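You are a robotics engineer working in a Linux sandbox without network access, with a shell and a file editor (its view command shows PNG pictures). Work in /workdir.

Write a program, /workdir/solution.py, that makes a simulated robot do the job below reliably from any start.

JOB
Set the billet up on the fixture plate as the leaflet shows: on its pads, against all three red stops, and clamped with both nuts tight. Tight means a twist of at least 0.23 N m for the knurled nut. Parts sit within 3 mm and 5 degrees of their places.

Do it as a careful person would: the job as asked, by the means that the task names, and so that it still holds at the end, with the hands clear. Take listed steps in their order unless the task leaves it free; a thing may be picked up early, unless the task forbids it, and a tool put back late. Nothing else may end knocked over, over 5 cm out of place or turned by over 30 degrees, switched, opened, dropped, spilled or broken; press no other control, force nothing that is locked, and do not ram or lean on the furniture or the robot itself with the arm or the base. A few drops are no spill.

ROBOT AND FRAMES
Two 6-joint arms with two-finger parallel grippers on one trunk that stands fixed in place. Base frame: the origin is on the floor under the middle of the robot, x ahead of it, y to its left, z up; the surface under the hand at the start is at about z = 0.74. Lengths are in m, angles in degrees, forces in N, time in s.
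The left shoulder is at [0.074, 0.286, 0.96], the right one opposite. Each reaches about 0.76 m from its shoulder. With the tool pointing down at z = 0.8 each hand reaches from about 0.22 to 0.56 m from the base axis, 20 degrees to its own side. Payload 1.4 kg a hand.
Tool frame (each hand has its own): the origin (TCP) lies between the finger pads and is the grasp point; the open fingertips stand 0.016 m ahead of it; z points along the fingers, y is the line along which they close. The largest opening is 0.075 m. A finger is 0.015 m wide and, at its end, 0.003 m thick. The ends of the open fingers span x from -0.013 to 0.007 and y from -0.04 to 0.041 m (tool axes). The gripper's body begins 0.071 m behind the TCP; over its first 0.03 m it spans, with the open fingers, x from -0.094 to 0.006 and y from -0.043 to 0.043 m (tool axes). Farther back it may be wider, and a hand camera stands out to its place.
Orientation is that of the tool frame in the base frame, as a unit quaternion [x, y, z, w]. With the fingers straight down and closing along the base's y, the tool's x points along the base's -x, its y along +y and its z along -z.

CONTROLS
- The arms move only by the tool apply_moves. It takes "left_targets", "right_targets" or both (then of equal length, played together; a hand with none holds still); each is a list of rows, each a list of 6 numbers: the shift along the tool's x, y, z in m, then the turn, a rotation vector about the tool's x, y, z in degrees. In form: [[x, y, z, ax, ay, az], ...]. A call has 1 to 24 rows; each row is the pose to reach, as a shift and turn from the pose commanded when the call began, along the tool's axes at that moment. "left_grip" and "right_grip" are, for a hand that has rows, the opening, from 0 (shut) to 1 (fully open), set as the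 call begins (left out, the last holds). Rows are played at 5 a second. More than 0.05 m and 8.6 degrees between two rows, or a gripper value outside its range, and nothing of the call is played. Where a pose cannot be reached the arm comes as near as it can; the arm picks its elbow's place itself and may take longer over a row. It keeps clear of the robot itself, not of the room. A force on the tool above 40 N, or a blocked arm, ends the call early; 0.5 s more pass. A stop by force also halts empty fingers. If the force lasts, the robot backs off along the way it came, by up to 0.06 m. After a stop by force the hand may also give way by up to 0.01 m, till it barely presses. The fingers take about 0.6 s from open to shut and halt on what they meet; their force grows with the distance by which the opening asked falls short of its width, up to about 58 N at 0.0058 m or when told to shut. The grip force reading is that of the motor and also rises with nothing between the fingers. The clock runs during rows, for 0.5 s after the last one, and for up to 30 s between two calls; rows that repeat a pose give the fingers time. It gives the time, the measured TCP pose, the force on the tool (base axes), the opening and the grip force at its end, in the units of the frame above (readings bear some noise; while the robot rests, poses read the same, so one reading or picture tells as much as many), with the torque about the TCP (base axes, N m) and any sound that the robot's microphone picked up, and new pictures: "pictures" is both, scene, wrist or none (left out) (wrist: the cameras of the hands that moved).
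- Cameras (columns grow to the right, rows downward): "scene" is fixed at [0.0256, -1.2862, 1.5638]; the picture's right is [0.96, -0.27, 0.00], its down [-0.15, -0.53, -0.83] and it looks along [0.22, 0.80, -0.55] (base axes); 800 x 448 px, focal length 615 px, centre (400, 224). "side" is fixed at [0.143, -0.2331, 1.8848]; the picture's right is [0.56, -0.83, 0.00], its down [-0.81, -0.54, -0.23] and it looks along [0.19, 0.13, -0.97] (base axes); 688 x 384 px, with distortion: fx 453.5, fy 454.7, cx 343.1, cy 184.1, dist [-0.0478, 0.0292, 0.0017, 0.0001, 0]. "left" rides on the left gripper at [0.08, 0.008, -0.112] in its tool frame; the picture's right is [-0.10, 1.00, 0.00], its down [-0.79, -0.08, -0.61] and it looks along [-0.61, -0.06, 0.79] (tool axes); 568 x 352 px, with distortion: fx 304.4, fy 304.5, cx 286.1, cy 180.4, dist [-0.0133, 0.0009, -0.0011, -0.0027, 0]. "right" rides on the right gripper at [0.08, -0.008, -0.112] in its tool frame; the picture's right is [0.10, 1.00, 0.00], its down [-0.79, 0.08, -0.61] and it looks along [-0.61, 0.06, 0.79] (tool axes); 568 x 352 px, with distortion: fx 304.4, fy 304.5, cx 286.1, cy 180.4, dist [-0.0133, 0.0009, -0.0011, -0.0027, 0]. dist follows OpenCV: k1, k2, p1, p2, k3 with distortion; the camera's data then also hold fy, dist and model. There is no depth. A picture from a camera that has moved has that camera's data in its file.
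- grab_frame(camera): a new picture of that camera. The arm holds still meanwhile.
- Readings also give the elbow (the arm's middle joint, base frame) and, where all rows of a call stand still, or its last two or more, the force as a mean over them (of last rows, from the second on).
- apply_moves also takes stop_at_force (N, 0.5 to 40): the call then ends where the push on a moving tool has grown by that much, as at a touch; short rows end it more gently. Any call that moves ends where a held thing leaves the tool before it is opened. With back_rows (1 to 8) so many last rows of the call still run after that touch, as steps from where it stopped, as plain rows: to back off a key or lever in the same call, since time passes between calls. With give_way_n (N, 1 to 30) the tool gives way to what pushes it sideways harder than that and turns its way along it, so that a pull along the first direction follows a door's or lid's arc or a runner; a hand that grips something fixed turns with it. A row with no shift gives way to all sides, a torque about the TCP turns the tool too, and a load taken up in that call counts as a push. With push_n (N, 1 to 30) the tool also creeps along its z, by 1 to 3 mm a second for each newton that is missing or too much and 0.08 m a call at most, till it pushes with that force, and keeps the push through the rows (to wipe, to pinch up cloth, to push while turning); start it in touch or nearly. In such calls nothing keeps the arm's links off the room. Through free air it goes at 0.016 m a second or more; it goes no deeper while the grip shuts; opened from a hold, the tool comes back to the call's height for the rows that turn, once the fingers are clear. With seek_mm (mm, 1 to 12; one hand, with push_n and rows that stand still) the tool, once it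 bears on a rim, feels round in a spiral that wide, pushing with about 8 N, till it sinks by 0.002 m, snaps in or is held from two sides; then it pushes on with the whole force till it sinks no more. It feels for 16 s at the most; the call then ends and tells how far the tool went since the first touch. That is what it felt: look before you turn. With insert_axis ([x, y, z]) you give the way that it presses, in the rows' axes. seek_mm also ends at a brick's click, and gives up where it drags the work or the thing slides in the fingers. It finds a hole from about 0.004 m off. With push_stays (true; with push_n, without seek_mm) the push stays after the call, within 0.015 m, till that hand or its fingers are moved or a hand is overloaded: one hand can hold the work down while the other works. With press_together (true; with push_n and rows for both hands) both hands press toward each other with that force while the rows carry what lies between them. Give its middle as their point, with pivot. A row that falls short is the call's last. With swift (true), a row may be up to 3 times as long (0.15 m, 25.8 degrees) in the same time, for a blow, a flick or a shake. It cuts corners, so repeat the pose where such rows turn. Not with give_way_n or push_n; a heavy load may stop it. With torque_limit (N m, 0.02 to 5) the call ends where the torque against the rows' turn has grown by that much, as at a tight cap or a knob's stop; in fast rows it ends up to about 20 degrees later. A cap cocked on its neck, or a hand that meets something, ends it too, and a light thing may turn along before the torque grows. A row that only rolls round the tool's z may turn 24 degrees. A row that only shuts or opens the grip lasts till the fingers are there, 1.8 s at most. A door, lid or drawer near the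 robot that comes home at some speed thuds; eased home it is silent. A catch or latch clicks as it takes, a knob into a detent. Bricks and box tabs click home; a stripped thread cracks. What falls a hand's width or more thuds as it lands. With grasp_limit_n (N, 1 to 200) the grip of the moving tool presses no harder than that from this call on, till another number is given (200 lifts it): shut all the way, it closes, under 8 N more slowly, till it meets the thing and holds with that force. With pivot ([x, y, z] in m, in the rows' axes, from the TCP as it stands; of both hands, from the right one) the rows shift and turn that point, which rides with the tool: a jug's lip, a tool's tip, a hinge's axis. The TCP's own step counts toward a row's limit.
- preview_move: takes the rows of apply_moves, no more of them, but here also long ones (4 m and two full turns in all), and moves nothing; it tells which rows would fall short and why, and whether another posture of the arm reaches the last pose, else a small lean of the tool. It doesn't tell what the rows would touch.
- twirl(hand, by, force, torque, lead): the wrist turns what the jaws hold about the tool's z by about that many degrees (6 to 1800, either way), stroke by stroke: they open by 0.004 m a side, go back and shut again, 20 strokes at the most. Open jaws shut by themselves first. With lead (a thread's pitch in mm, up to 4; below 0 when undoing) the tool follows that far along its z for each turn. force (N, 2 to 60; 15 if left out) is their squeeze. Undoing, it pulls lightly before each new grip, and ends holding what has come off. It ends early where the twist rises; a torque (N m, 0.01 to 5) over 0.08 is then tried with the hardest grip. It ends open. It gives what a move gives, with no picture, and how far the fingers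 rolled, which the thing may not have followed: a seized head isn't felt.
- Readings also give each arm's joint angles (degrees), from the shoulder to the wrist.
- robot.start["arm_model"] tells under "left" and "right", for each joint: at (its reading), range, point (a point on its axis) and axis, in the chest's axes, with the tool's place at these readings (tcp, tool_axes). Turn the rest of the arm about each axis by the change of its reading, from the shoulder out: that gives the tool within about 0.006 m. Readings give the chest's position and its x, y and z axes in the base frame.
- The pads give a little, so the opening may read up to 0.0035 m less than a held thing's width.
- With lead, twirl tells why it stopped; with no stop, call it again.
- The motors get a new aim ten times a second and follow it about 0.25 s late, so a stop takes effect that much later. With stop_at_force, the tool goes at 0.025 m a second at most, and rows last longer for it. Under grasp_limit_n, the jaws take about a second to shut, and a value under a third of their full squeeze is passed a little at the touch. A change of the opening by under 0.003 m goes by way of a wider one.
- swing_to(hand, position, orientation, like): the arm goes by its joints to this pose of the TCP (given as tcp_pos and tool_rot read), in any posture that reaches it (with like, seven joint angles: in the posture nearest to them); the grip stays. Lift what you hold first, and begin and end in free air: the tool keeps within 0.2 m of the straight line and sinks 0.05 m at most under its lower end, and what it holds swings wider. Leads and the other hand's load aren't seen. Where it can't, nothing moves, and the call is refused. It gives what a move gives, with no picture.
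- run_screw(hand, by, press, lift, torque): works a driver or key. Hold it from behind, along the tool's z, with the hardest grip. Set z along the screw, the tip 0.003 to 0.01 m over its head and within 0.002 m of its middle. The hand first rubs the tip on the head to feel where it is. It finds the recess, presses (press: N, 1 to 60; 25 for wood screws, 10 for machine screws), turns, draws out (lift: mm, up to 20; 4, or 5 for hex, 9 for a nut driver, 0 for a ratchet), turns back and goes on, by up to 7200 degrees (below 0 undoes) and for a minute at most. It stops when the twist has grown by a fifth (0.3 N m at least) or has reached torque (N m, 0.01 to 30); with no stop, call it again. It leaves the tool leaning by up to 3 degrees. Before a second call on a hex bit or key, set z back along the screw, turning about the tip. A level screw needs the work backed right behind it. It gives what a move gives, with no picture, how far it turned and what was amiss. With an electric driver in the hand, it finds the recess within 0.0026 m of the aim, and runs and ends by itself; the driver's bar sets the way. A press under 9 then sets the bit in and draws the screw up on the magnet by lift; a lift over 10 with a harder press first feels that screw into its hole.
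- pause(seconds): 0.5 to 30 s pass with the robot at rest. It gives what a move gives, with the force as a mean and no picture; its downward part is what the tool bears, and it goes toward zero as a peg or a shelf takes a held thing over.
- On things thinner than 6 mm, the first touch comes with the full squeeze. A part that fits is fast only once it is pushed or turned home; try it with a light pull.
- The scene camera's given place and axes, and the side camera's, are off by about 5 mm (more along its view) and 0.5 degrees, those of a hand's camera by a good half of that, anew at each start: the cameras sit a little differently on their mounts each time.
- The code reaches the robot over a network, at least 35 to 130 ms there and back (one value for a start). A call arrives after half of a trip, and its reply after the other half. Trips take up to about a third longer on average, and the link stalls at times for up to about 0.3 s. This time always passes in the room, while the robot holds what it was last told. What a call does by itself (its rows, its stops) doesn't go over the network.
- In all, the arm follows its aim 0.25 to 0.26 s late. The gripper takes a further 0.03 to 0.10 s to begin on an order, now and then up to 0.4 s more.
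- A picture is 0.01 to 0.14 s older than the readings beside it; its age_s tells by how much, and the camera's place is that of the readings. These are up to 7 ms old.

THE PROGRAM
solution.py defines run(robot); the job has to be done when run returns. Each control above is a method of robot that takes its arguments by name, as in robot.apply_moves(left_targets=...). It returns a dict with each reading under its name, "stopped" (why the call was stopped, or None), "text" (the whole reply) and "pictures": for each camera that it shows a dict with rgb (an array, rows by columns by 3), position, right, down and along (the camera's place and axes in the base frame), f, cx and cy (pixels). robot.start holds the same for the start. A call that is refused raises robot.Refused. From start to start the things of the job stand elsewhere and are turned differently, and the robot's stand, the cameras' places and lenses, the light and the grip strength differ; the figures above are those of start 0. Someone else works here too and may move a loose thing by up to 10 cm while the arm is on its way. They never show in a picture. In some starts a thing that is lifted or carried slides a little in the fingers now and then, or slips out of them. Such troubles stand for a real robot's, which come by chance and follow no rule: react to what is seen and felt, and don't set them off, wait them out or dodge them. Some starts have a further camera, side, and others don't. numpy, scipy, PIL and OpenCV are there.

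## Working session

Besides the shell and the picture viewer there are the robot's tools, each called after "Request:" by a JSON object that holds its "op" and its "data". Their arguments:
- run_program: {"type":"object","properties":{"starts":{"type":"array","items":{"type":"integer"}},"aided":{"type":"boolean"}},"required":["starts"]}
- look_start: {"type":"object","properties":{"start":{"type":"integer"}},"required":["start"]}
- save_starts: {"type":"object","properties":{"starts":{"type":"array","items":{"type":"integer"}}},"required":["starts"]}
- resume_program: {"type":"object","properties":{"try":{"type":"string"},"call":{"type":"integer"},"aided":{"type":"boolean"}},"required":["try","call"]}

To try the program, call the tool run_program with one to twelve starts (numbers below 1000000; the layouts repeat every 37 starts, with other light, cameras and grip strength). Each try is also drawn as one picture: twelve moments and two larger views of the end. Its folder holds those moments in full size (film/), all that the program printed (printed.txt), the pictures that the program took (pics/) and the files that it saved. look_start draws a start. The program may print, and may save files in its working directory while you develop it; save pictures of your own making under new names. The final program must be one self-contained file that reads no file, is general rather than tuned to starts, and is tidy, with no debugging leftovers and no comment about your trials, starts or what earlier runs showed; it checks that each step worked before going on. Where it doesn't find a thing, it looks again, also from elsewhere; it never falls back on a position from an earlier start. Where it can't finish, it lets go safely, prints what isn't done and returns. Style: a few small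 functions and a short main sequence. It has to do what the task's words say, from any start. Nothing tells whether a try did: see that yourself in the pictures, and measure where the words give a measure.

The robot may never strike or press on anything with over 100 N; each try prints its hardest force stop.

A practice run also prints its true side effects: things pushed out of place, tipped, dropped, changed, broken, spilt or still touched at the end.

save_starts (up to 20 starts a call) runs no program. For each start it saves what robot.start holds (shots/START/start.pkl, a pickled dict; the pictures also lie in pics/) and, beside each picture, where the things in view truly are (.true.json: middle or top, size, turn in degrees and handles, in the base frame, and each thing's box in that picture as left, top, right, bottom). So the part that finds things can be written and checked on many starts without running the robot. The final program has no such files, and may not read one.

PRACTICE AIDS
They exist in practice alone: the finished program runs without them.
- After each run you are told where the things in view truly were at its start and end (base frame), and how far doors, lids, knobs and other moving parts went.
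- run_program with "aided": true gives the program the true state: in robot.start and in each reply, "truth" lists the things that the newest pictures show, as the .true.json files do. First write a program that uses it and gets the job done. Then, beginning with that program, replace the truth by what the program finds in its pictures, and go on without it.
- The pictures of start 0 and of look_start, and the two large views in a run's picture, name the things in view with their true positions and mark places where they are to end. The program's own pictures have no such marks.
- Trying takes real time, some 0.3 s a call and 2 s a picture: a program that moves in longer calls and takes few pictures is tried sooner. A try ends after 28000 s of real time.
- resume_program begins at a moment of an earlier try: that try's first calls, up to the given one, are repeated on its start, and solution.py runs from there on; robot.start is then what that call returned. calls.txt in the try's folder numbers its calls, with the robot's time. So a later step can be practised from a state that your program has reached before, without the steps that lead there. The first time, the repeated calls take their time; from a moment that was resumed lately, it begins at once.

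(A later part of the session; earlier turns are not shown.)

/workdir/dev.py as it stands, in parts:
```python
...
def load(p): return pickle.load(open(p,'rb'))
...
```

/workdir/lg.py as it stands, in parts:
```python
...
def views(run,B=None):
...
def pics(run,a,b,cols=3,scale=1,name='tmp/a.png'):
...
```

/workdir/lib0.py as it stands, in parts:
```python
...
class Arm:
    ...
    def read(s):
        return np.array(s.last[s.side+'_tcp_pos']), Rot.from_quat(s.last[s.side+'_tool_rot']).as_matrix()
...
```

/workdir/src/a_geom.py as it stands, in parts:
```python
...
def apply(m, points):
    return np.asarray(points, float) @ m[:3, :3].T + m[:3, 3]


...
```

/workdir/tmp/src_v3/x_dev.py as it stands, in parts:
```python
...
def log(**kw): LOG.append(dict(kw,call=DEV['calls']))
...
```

View /workdir/tmp/a.png

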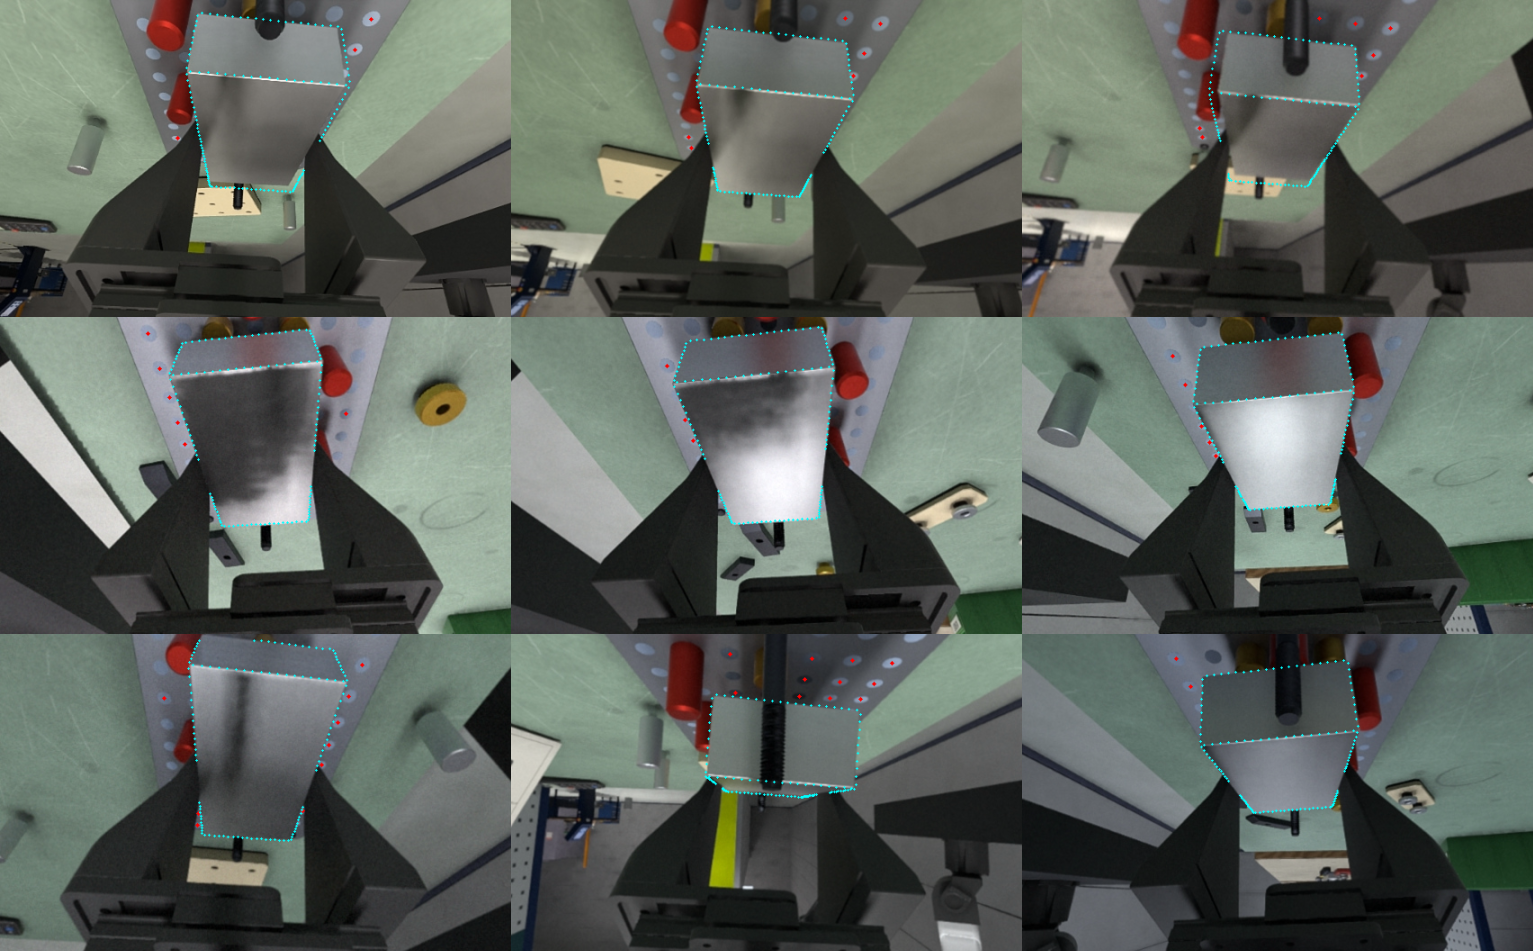

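```bash
cd /workdir && cat > tmp/x.py <<'E'
exec(open('lg.py').read())
pics('032_start43',727,765,3,0.8,'tmp/a.png')
pics('032_start43',851,878,3,0.8,'tmp/b.png')
for run,a,b in (('032_start43',726,766),('032_start43',850,879),('032_start6',557,590)):
  V,N=views(run)
  for n in N:
    if a<=n['call']<=b and 'plugs' not in n['line']:
        print(n['line'][:110],[ (np.round(t['centre'],3).tolist(),t['yaw'],t.get('tilt')) for t in n.get('now') or [] if t['name']=='strap clamp' and t['centre'][2]>.76])
E
python - < tmp/x.py
```

```text
726 refine [1.12 1.23] [-0.6 -0.1  0.2] []
726 confirm True [-0.6 -0.1  0.2  0.   0.   0. ] []
726 --- checkpoint []
726 plan strap right (35, 0, -28) 27.2 31.4 direct []
737 approach [(1.36, array([0.3, 0.3, 0.5]))] []
737 refine [1.77 1.9  1.71] [-0.1 -0.2  0.3] []
740 refine [1.77 1.88 1.7  1.56] [-0.2  0.  -0.4] []
741 gripped 0.0257 [0.2 0.2 0.1] []
745 line up [0.4 0.7 0.2] [0.94 1.05 0.53 0.43 0.38] [ 0.2 -0.   0.2] [([0.313, -0.136, 0.847], -90.0, 2)]
752 insert 0 0 [0.7 0.5] [ 5.6 10.2 20.8] [-2. -7. 15.] [([0.325, -0.121, 0.846], -90.0, 23)]
754 line up [0.6 0.5 0.3] [0.72 0.7  0.62 0.64 0.67] [-0.5  0.6 -0.4] [([0.318, -0.127, 0.856], -90.0, 20)]
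758 insert 0 0 [-0.4  0.2] [-1.2  2.3  9.8] [-1. -6.  9.] [([0.32, -0.132, 0.843], -92.0, 37)]
759 LEAN 234 [(89.0, 0, 0.793)] []
760 --- checkpoint []
765 refine [0.24 0.22] [ 0.2 -2.2  0. ] [([0.304, -0.132, 0.802], -90.0, 90)]
765 TROUBLE the strap is no longer where it was []
765 --- checkpoint []
850 search all [(1.24, array([ 0.265, -0.295,  0.746]), 1.0), (0.46, array([0.792, 0.529, 0.746]), 1.0)] []
850 plan strap right (0, 0, -3) 1.5 2.1 direct []
857 approach [(1.53, array([-0.5, -0.5,  0.3]))] []
857 refine [1.99 1.68 1.89] [-0.1  0.1  0.3] [([0.304, -0.132, 0.802], -90.0, 90)]
860 refine [2.   1.67 1.87 1.79] [-0.3  0.1 -0. ] [([0.304, -0.132, 0.802], -90.0, 90)]
863 gripped 0.0254 [-1.1  0.3 -0.9] [([0.304, -0.132, 0.802], -90.0, 90)]
869 line up [0.8 0.1 0.4] [1.65 1.61 1.38 1.11 0.98] [ 0.8 -0.1  0.5] [([0.304, -0.132, 0.802], -90.0, 90), ([0.319, -0.136, 0.853], -91.0, 2)]
871 insert 0 0 [-0.6 -0.2] [-0.  -2.7 18.9] [-2. -2. 13.] [([0.304, -0.14, 0.799], -90.0, 90), ([0.32, -0.137, 0.833], -90.0, 13)]
872 LEAN 035 [(89.0, 1, 0.793)] []
873 --- checkpoint []
878 refine [1.03 0.23] [ 3.8 -0.4  0.4] [([0.303, -0.143, 0.799], -90.0, 91), ([0.32, -0.136, 0.828], -90.0, 20)]
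878 TROUBLE the strap is no longer where it was []
878 --- checkpoint []
557 search all [(1.14, array([ 0.263, -0.295,  0.746]), 1.0), (0.46, array([ 0.223, -0.176,  0.746]), 1.0)] []
557 plan strap right (35, 0, -28) 28.1 32.2 direct []
566 approach [(0.75, array([0.1, 0.5, 0.6]))] []
566 refine [1.71 1.87 1.67] [-0.  -0.1  0.2] []
569 refine [1.72 1.84 1.65 1.55] [-0.2 -0.  -0.4] []
572 gripped 0.0252 [0.3 0.8 0.8] []
576 line up [ 0.1  1.1 -0.1] [1.21 1.04 0.71 0.63 0.24] [-1.3 -0.4 -0.9] [([0.315, -0.136, 0.852], -90.0, 1)]
582 insert 0 0 [-0.4  0.6] [ 4.6  9.3 19.9] [-2. -7. 13.] [([0.324, -0.123, 0.846], -90.0, 24)]
584 --- checkpoint []
589 refine [0.35 0.24] [-4.  -1.6 -0.1] [([0.338, -0.132, 0.802], -93.0, 90)]
589 TROUBLE the strap is no longer where it was []
589 --- checkpoint []
```

View /workdir/tmp/a.png

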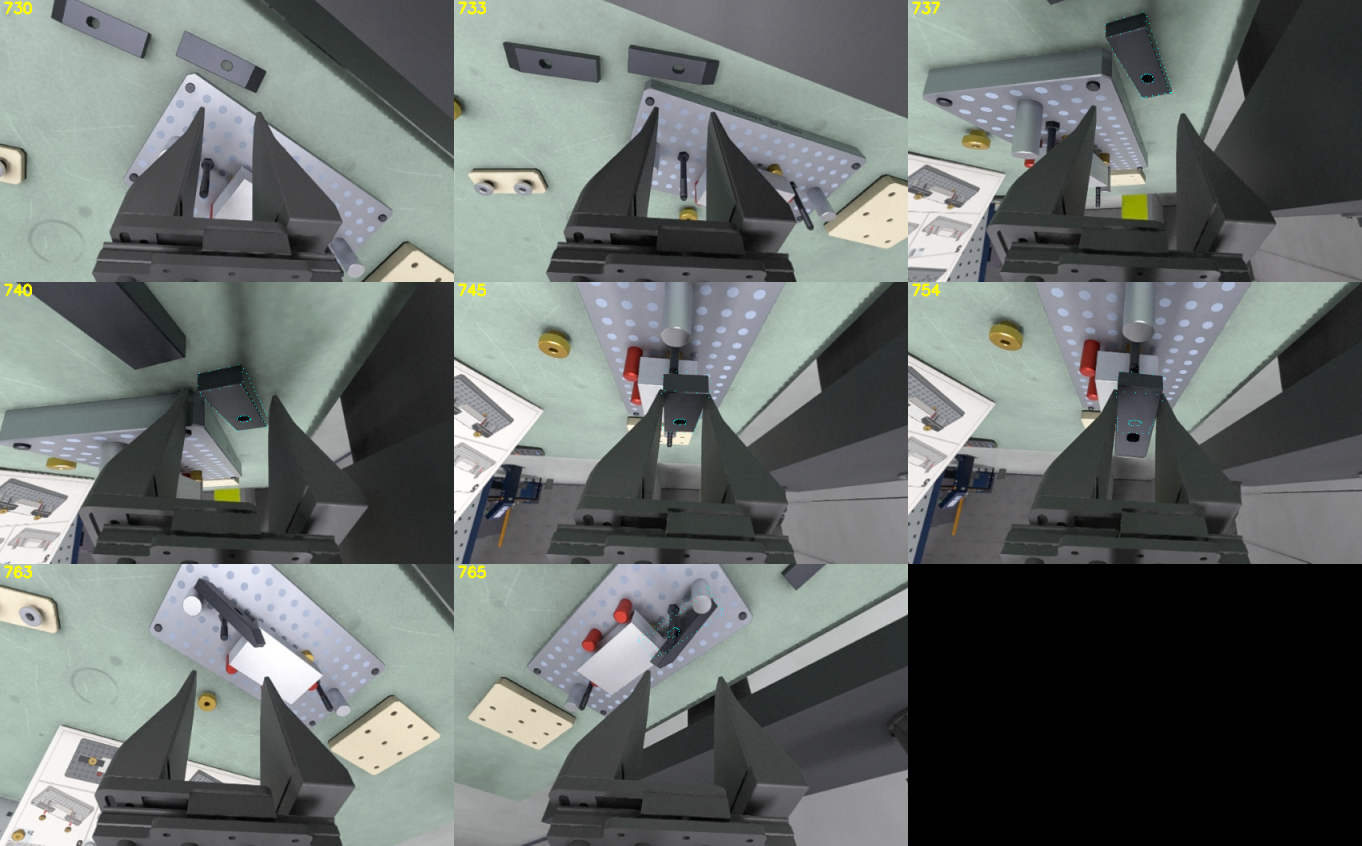

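```bash
cd /workdir && cat > tmp/x.py <<'E'
exec(open('lg.py').read())
import os
np.set_printoptions(precision=1)
for d in sorted(glob.glob('runs/03*')):
    if not os.path.exists(d+'/log.pkl'): continue
    L=[l for l in load(d+'/log.pkl') if 'line' in l]
    for i,l in enumerate(L):
        w=l['line'].split()
        if w[1]=='plan': pl=l['line']
        if w[1]=='line' and l['kind']=='strap' and l.get('now'):
            c=apply(l['place'],[0,0,.006]); t=min([t for t in l['now'] if t['name']=='strap clamp'],key=lambda t:np.linalg.norm(t['centre']-c))
            c0=apply(l['before'],[0,0,.006])
            pil=[np.array(t['centre']) for t in l['now'] if t['name']=='heel pillar' and np.linalg.norm(np.array(t['centre'])[:2]-l['seat'][:2,3])<.045]
            s=np.sign(l['seat'][1,3]-pil[0][1]) if pil else 0
            serr=(l['seat'][:2,3]-(pil[0][:2]+[0,s*.035]))*1e3 if pil else None
            ins=[m for m in L[i:] if ' insert ' in m['line']][0]
            print(d[5:].ljust(12),' '.join(pl.split()[3:7]).ljust(22),'seen-true',1e3*(c-t['centre']),'prior',1e3*(c0-t['centre']),'seat',serr,'tilt',t['tilt'],round(np.degrees(np.arccos(l['place'][2,2])),1),ins['line'][14:60])
E
python - < tmp/x.py
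```

```text
030_start12  right (0, 0, -3)       seen-true [ 5.4 -4.2  1.7] prior [ 5.5 -3.8  2. ] seat [ 4.9 -4.8] tilt 0 0.3  [-0.8 -0. ] [ 0.6 -0.1  0.6] [-1. -1.  0.]
030_start12  right (15, 180, 22)    seen-true [ 5.8 -2.5  2.4] prior [ 5.5 -2.8  2. ] seat [ 5.3 -2. ] tilt 2 1.7  [0.7 1.4] [1.3 1.5 3.3] [ 3.  3. -2.]
030_start15  right (0, 0, -3)       seen-true [-2.8 -1.9  2.3] prior [-2.9 -1.1  2.8] seat [-3.3 -1.7] tilt 1 0.8  [-0.2  0.6] [-0.2  0.3 -0.1] [1. 0. 2.]
030_start15  right (0, 180, -3)     seen-true [-2.1 -0.6 -0. ] prior [-2.2 -0.6 -0. ] seat [-1.7 -0.5] tilt 0 0.2  [0.7 1.1] [0.5 1.  0.6] [-0. -0. -1.]
030_start16  right (0, 0, -3)       seen-true [-2.3 -6.   0.3] prior [-2.4 -6.3  0.1] seat [-2.4 -6.6] tilt 1 0.5  [-0.3  0.5] [ 0.3  0.5 -0.4] [-1.  0.  2.]
030_start16  right (0, 180, -3)     seen-true [-1.8 -5.4 -0.9] prior [-1.8 -5.5 -1. ] seat [-2.  -5.5] tilt 1 0.4  [-0.2 -0.2] [ 0.9  0.5 -1.5] [-0.  1. -2.]
030_start18  right (-10, 0, -3)     seen-true [ 1.1 -8.   1.1] prior [ 1.2 -7.8  1.2] seat [ 1.8 -8.4] tilt 1 0.8  [0.3 0.1] [ 0.2 -0.2 -0.4] [ 3.  3. -0.]
030_start18  right (10, 180, -3)    seen-true [ 3.5 -5.9  0.6] prior [ 3.4 -6.3  0.2] seat [ 3.1 -5.5] tilt 2 1.7  [0.2 0.6] [ 0.2  0.3 -1.1] [2. 2. 1.]
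030_start19  right (-5, 0, -3)      seen-true [ 5.5 -2.4 -0.2] prior [ 5.6 -2.3 -0.1] seat [ 5.3 -3. ] tilt 1 0.9  [0.2 0.2] [-0.3  0.3 -0.5] [-2.  0.  0.]
030_start19  right (0, 180, -3)     seen-true [ 7.1 -3.   0.5] prior [ 7.1 -3.3  0.4] seat [ 6.9 -2.6] tilt 0 0.4  [0.3 0.6] [ 0.7  0.6 -0.4] [ 0.  0. -2.]
030_start28  right (10, 0, -3)      seen-true [4.5 4.8 0.1] prior [ 4.5  4.6 -0.1] seat [4.4 4.1] tilt 1 1.1  [-0.1  0.6] [0.5 0.6 0.5] [ 1.  0. -2.]
030_start28  right (35, 180, 22)    seen-true [3.7 5.8 3.9] prior [3.  5.7 3.7] seat [3.  5.3] tilt 5 2.1  [-1.  -0.2] [0.9 1.9 3.5] [ 1. -0.  1.]
030_start6   right (-5, 0, -3)      seen-true [0.4 1.3 0.8] prior [0.4 1.4 0.9] seat [0.1 0.8] tilt 1 0.7  [-0.1  0.6] [ 0.7  0.6 -0.3] [0. 0. 0.]
030_start7   right (-20, 180, -3)   seen-true [-3.8 -2.   0.9] prior [-3.8 -1.8  1. ] seat [-3.8 -1.5] tilt 1 1.1  [ 0.1 -0. ] [ 0.3 -0.5 -0.9] [ 0.  2. -1.]
030_start7   right (-30, 180, -3)   seen-true [-6.3 -0.3  1.6] prior [-6.  -0.7  1.6] seat [-6.5 -0.5] tilt 2 1.6  [-0.5  0.4] [0.3 1.  0.1] [-1. -0.  2.]
031_start11  right (-10, 0, -3)     seen-true [-5.6 -5.4  1.4] prior [-5.7 -5.6  1.4] seat [-5.8 -5.3] tilt 1 0.6  [0.2 0.5] [0.3 0.2 0. ] [ 0.  0. -2.]
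031_start11  right (15, 180, 22)    seen-true [-4.6 -2.1  2.5] prior [-4.8 -2.   2.7] seat [-4.4 -2.7] tilt 4 1.7  [0.  1.4] [0.9 1.8 3.2] [ 5.  5. -1.]
031_start21  right (0, 0, -3)       seen-true [ 0.9 -3.9  0.4] prior [ 0.9 -4.8 -0.1] seat [ 0.5 -5.6] tilt 0 0.3  [-0.2  0.1] [-0.5  0.5 -1.1] [-2. -2.  0.]
031_start21  right (0, 180, -3)     seen-true [ 3.1 -5.5  0. ] prior [ 3.  -5.   0.3] seat [ 2.7 -5.7] tilt 1 0.5  [ 0.8 -1.5] [ 1.2 -0.5  1.8] [ 0.  0. -1.]
031_start22  right (0, 0, -3)       seen-true [10.   5.7 -0.1] prior [10.1  5.2 -0.4] seat [9.8 4.8] tilt 1 0.6  [-0.1  0.3] [ 0.5  0.4 -0.7] [ 0. -0.  0.]
031_start22  right (20, 180, -3)    seen-true [8.  6.3 1.8] prior [7.8 6.1 1.6] seat [8.1 7. ] tilt 1 1.1  [-0.8  0.4] [0.4 1.1 1.5] [ 0.  1. -1.]
031_start24  right (0, 0, -3)       seen-true [-7.3  0.3  0.9] prior [-7.2  0.   3.8] seat [-6.8  0.1] tilt 2 0.6  [ 0.5 -0.2] [ 0.2 -1.1  0.9] [0. 1. 1.]
031_start24  left (0, 0, -3)        seen-true [-6.6  1.6  0.2] prior [-6.5  2.  -0.1] seat [-6.4  1.8] tilt 1 0.5  [-0.  -0.7] [ 0.5 -0.7 -0.3] [ 0. -1.  1.]
031_start25  right (0, 0, -3)       seen-true [-1.6  3.7  0.9] prior [-1.4  4.   1.1] seat [-1.6  3.3] tilt 1 0.3  [ 1.3 -0. ] [ 1.1 -0.7 -0.1] [-1. -1.  1.]
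031_start25  left (35, 0, -3)       seen-true [-4.3  3.5  2.4] prior [-4.3  3.6  2.1] seat [-3.9  3.9] tilt 2 1.5  [-0.1 -0.3] [ 0.1 -0.1 -0.2] [-0.  1.  1.]
031_start29  right (0, 0, -3)       seen-true [-7.6  0.6  1. ] prior [-7.4 -0.1  2.4] seat [-7.5  0.5] tilt 1 0.6  [-0.3  0.3] [-0.6  0.8 -0.5] [-4. -2.  1.]
031_start29  right (15, 180, 22)    seen-true [-6.7  1.7  2.1] prior [-6.7  1.2  1.4] seat [-6.4  2. ] tilt 2 2.2  [-0.4 -0. ] [ 0.9  0.5 -0.7] [ 2.  2. -2.]
031_start30  right (-5, 0, -3)      seen-true [-1.9  7.4  1.8] prior [-2.   7.2  1.8] seat [-1.9  7.1] tilt 0 0.7  [-0.4  0.2] [0.9 0.4 0.5] [-2. -1.  0.]
031_start30  right (15, 180, -28)   seen-true [-5.1  7.9 -0.1] prior [-5.3  7.7 -0.2] seat [-5.   8.1] tilt 0 0.1  [-0.9 -1. ] [ 0.1 -0.1 -0.5] [2. 2. 1.]
031_start32  right (0, 0, -3)       seen-true [-4.5 -2.   1.3] prior [-4.4 -2.2  1.1] seat [-4.2 -2.9] tilt 1 0.7  [-0.3  0.5] [ 0.2  0.4 -0.4] [3. 1. 1.]
031_start32  right (0, 180, -3)     seen-true [-3.4 -1.  -0.4] prior [-3.3 -0.8 -0.3] seat [-3.2 -2.1] tilt 0 0.3  [0.3 0.4] [-0.5 -0.4 -2. ] [1. 1. 0.]
032_start23  right (5, 0, -3)       seen-true [-2.1 -3.   0.5] prior [-2.  -3.4  0.2] seat [-1.6 -3.1] tilt 1 1.2  [1.8 0.7] [0.8 0.5 2.7] [ 0. -0. -1.]
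032_start23  right (-30, 0, -3)     seen-true [-1.1 -1.9  0.7] prior [-1.1 -1.7  0.7] seat [-0.5 -2.6] tilt 2 2.3  [-0.2 -0. ] [ 0.5  0.7 -1.1] [ 2. -0. -0.]
032_start34  right (0, 0, -3)       seen-true [-1.6  0.5 -0. ] prior [-1.4  0.1 -0.3] seat [-1.2  0.1] tilt 1 0.5  [ 0.7 -0. ] [ 0.4  0.1 -0.5] [-2. -0. -0.]
032_start34  right (10, 180, -3)    seen-true [-0.3 -1.   1.4] prior [-0.3 -1.1  1.3] seat [-0.3 -0.9] tilt 2 1.8  [ 0.8 -0.6] [ 0.3 -1.3 -1.3] [1. 2. 2.]
032_start36  right (-5, 0, -3)      seen-true [-1.9 -0.8  0.7] prior [-1.9 -0.8  0.7] seat [-1.8 -0.8] tilt 1 0.6  [-0.   0.5] [-0.4  0.4  0.2] [-0.  0.  0.]
032_start36  right (5, 180, -3)     seen-true [-2.6  0.3  0.3] prior [-2.7  0.2  0.2] seat [-2.  0.] tilt 1 0.6  [-1.2 -0.2] [-0.3  0.9  1.4] [ 0.  1. -2.]
032_start39  right (0, 0, -3)       seen-true [-4.2  2.4  1. ] prior [-4.2  2.5  1. ] seat [-4.   2.9] tilt 1 0.3  [-0.6 -0.4] [ 0.9 -0.4  0.8] [ 0. -0. -0.]
032_start39  right (15, 180, 22)    seen-true [-3.7  4.1  1.8] prior [-4.2  4.2  2. ] seat [-4.3  3.4] tilt 3 2.4  [0.1 0.2] [0.4 1.3 1.3] [ 1.  0. -1.]
032_start43  right (35, 0, -28)     seen-true [ 1.3 -4.3  4.1] prior [ 1.3 -4.2  4.3] seat [0.9 2.3] tilt 2 1.5  [0.7 0.5] [ 5.6 10.2 20.8] [-2. -7. 15.]
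032_start43  right (35, 0, -28)     seen-true [ 0.5 -3.1 -7.5] prior [ 1.1 -3.3 -8.2] seat [1.1 2.1] tilt 20 1.2  [-0.4  0.2] [-1.2  2.3  9.8] [-1. -6.  9.]
032_start43  right (0, 0, -3)       seen-true [1.3 1.7 3.1] prior [1.2 2.5 3.6] seat [1.4 1.7] tilt 2 0.4  [-0.6 -0.2] [-0.  -2.7 18.9] [-2. -2. 13.]
032_start43  right (-5, 0, -3)      seen-true [ 0.7  4.8 -9.4] prior [ 0.6  5.9 -8.8] seat [1.  1.1] tilt 12 0.7 0 [0.  0.3] [ 1.6  0.2 18. ] [ 0.  3. 16.]
032_start43  right (15, 0, -3)      seen-true [0.9 2.6 1.1] prior [0.9 2.5 0.9] seat [0.9 2.4] tilt 1 0.5 0 [-0.6  0.4] [-0.   0.5  0.2] [ 0. -0.  2.]
032_start6   right (35, 0, -28)     seen-true [ 1.  -3.1  3.2] prior [ 0.6 -3.7  1.7] seat [0.5 2.7] tilt 1 1.5  [-0.4  0.6] [ 4.6  9.3 19.9] [-2. -7. 13.]
032_start6   right (-10, 0, -3)     seen-true [0.9 1.3 0.8] prior [1.  1.4 0.8] seat [0.4 1.2] tilt 1 0.9  [-0.3 -0. ] [ 0.8 -1.6  8. ] [-1. -0.  5.]
032_start64  right (10, 0, -3)      seen-true [ 0.7 -5.3 -0.1] prior [ 0.8 -4.9  0.2] seat [ 0.5 -5. ] tilt 1 0.7  [0.5 0.1] [ 0.7  0.  -0.5] [-0. -0. -2.]
032_start64  right (5, 180, -3)     seen-true [ 3.5 -3.9  0.1] prior [ 3.4 -4.7 -0.5] seat [ 2.8 -4.9] tilt 1 0.6  [2.5 0.1] [ 0.1 -0.9  0.3] [-0. -2. -1.]
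032_start65  right (10, 0, -3)      seen-true [ 4.8  4.2 -0. ] prior [ 5.   4.2 -0.1] seat [4.7 4.2] tilt 0 0.5  [0.  0.2] [0.8 0.2 2.2] [-0.  0.  2.]
032_start65  right (35, 180, 22)    seen-true [3.2 4.7 1. ] prior [3.4 4.8 1. ] seat [3.7 4.4] tilt 3 2.3  [-0.1  0.5] [0.1 0.5 2.6] [ 1. -0. -2.]
```

```bash
cd /workdir && wc -l src/* && cat mk.py && cat tmp/r1.py && cat st.sh
```

```text
  100 src/a_geom.py
  121 src/b_view.py
  209 src/c_arm.py
   67 src/d_shapes.py
   93 src/e_fit.py
   55 src/f_parts.py
  126 src/g_find.py
  202 src/h_plan.py
  114 src/i_bench.py
  136 src/j_move.py
  285 src/k_do.py
   37 src/x_basic.py
   41 src/x_dev.py
   63 src/x_exp.py
 1649 total
import sys,base64,glob
src=''.join(open(f).read() for f in sorted(glob.glob('src/[a-w]_*.py')))+open('src/x_dev.py').read()
if len(sys.argv)>2: src+='\nBLOB=%r\n'%base64.b64encode(open(sys.argv[2],'rb').read())
open('solution.py','w').write(src+'\n'+open(sys.argv[1]).read())
exec(compile(open('solution.py').read(),'solution.py','exec'),{})
def run(robot):
    robot=Spy(robot); t0=time.time()
    bench=restore(robot,BLOB) if 'BLOB' in globals() else Bench(robot)
    try:
        if not bench.of(PLATE):
            survey(bench)
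            note('stock',[len(a.sightings) for a in bench.arms],*[t.kind.name[:3]+'%.2f'%t.score for t in bench.things[2:]])
        for kind in STEPS: set_all(bench,kind)
        for nut in bench.of(NUT): tighten(bench,nut)
        for arm in bench.arms: travel(bench,arm,arm.home,Heights(bench.bodies()))
        print('done')
    except Exception as e:
        note('END',traceback.format_exc()); print(traceback.format_exc()[-300:] if not isinstance(e,Trouble) else e)
    checkpoint(bench); print(DEV['calls'],round(time.time()-t0),round(time.process_time())); dump()
# usage: st.sh RUNPREFIX : odd events per start
for d in runs/$1_*; do echo "== $d $(tail -1 $d/printed.txt | cut -c1-80)"; grep -E "TROUBLE|CALL|search|END|confirm False|insert .* \[.* .* (1[0-9]|2[0-9]|[7-9])\.[0-9]?\] \[|plan .*\]\]$" $d/notes.txt | grep -vE "torque grew|hardest at [0-9]+ N$" | cut -c1-${2:-150} | head -${3:-25}; done
```

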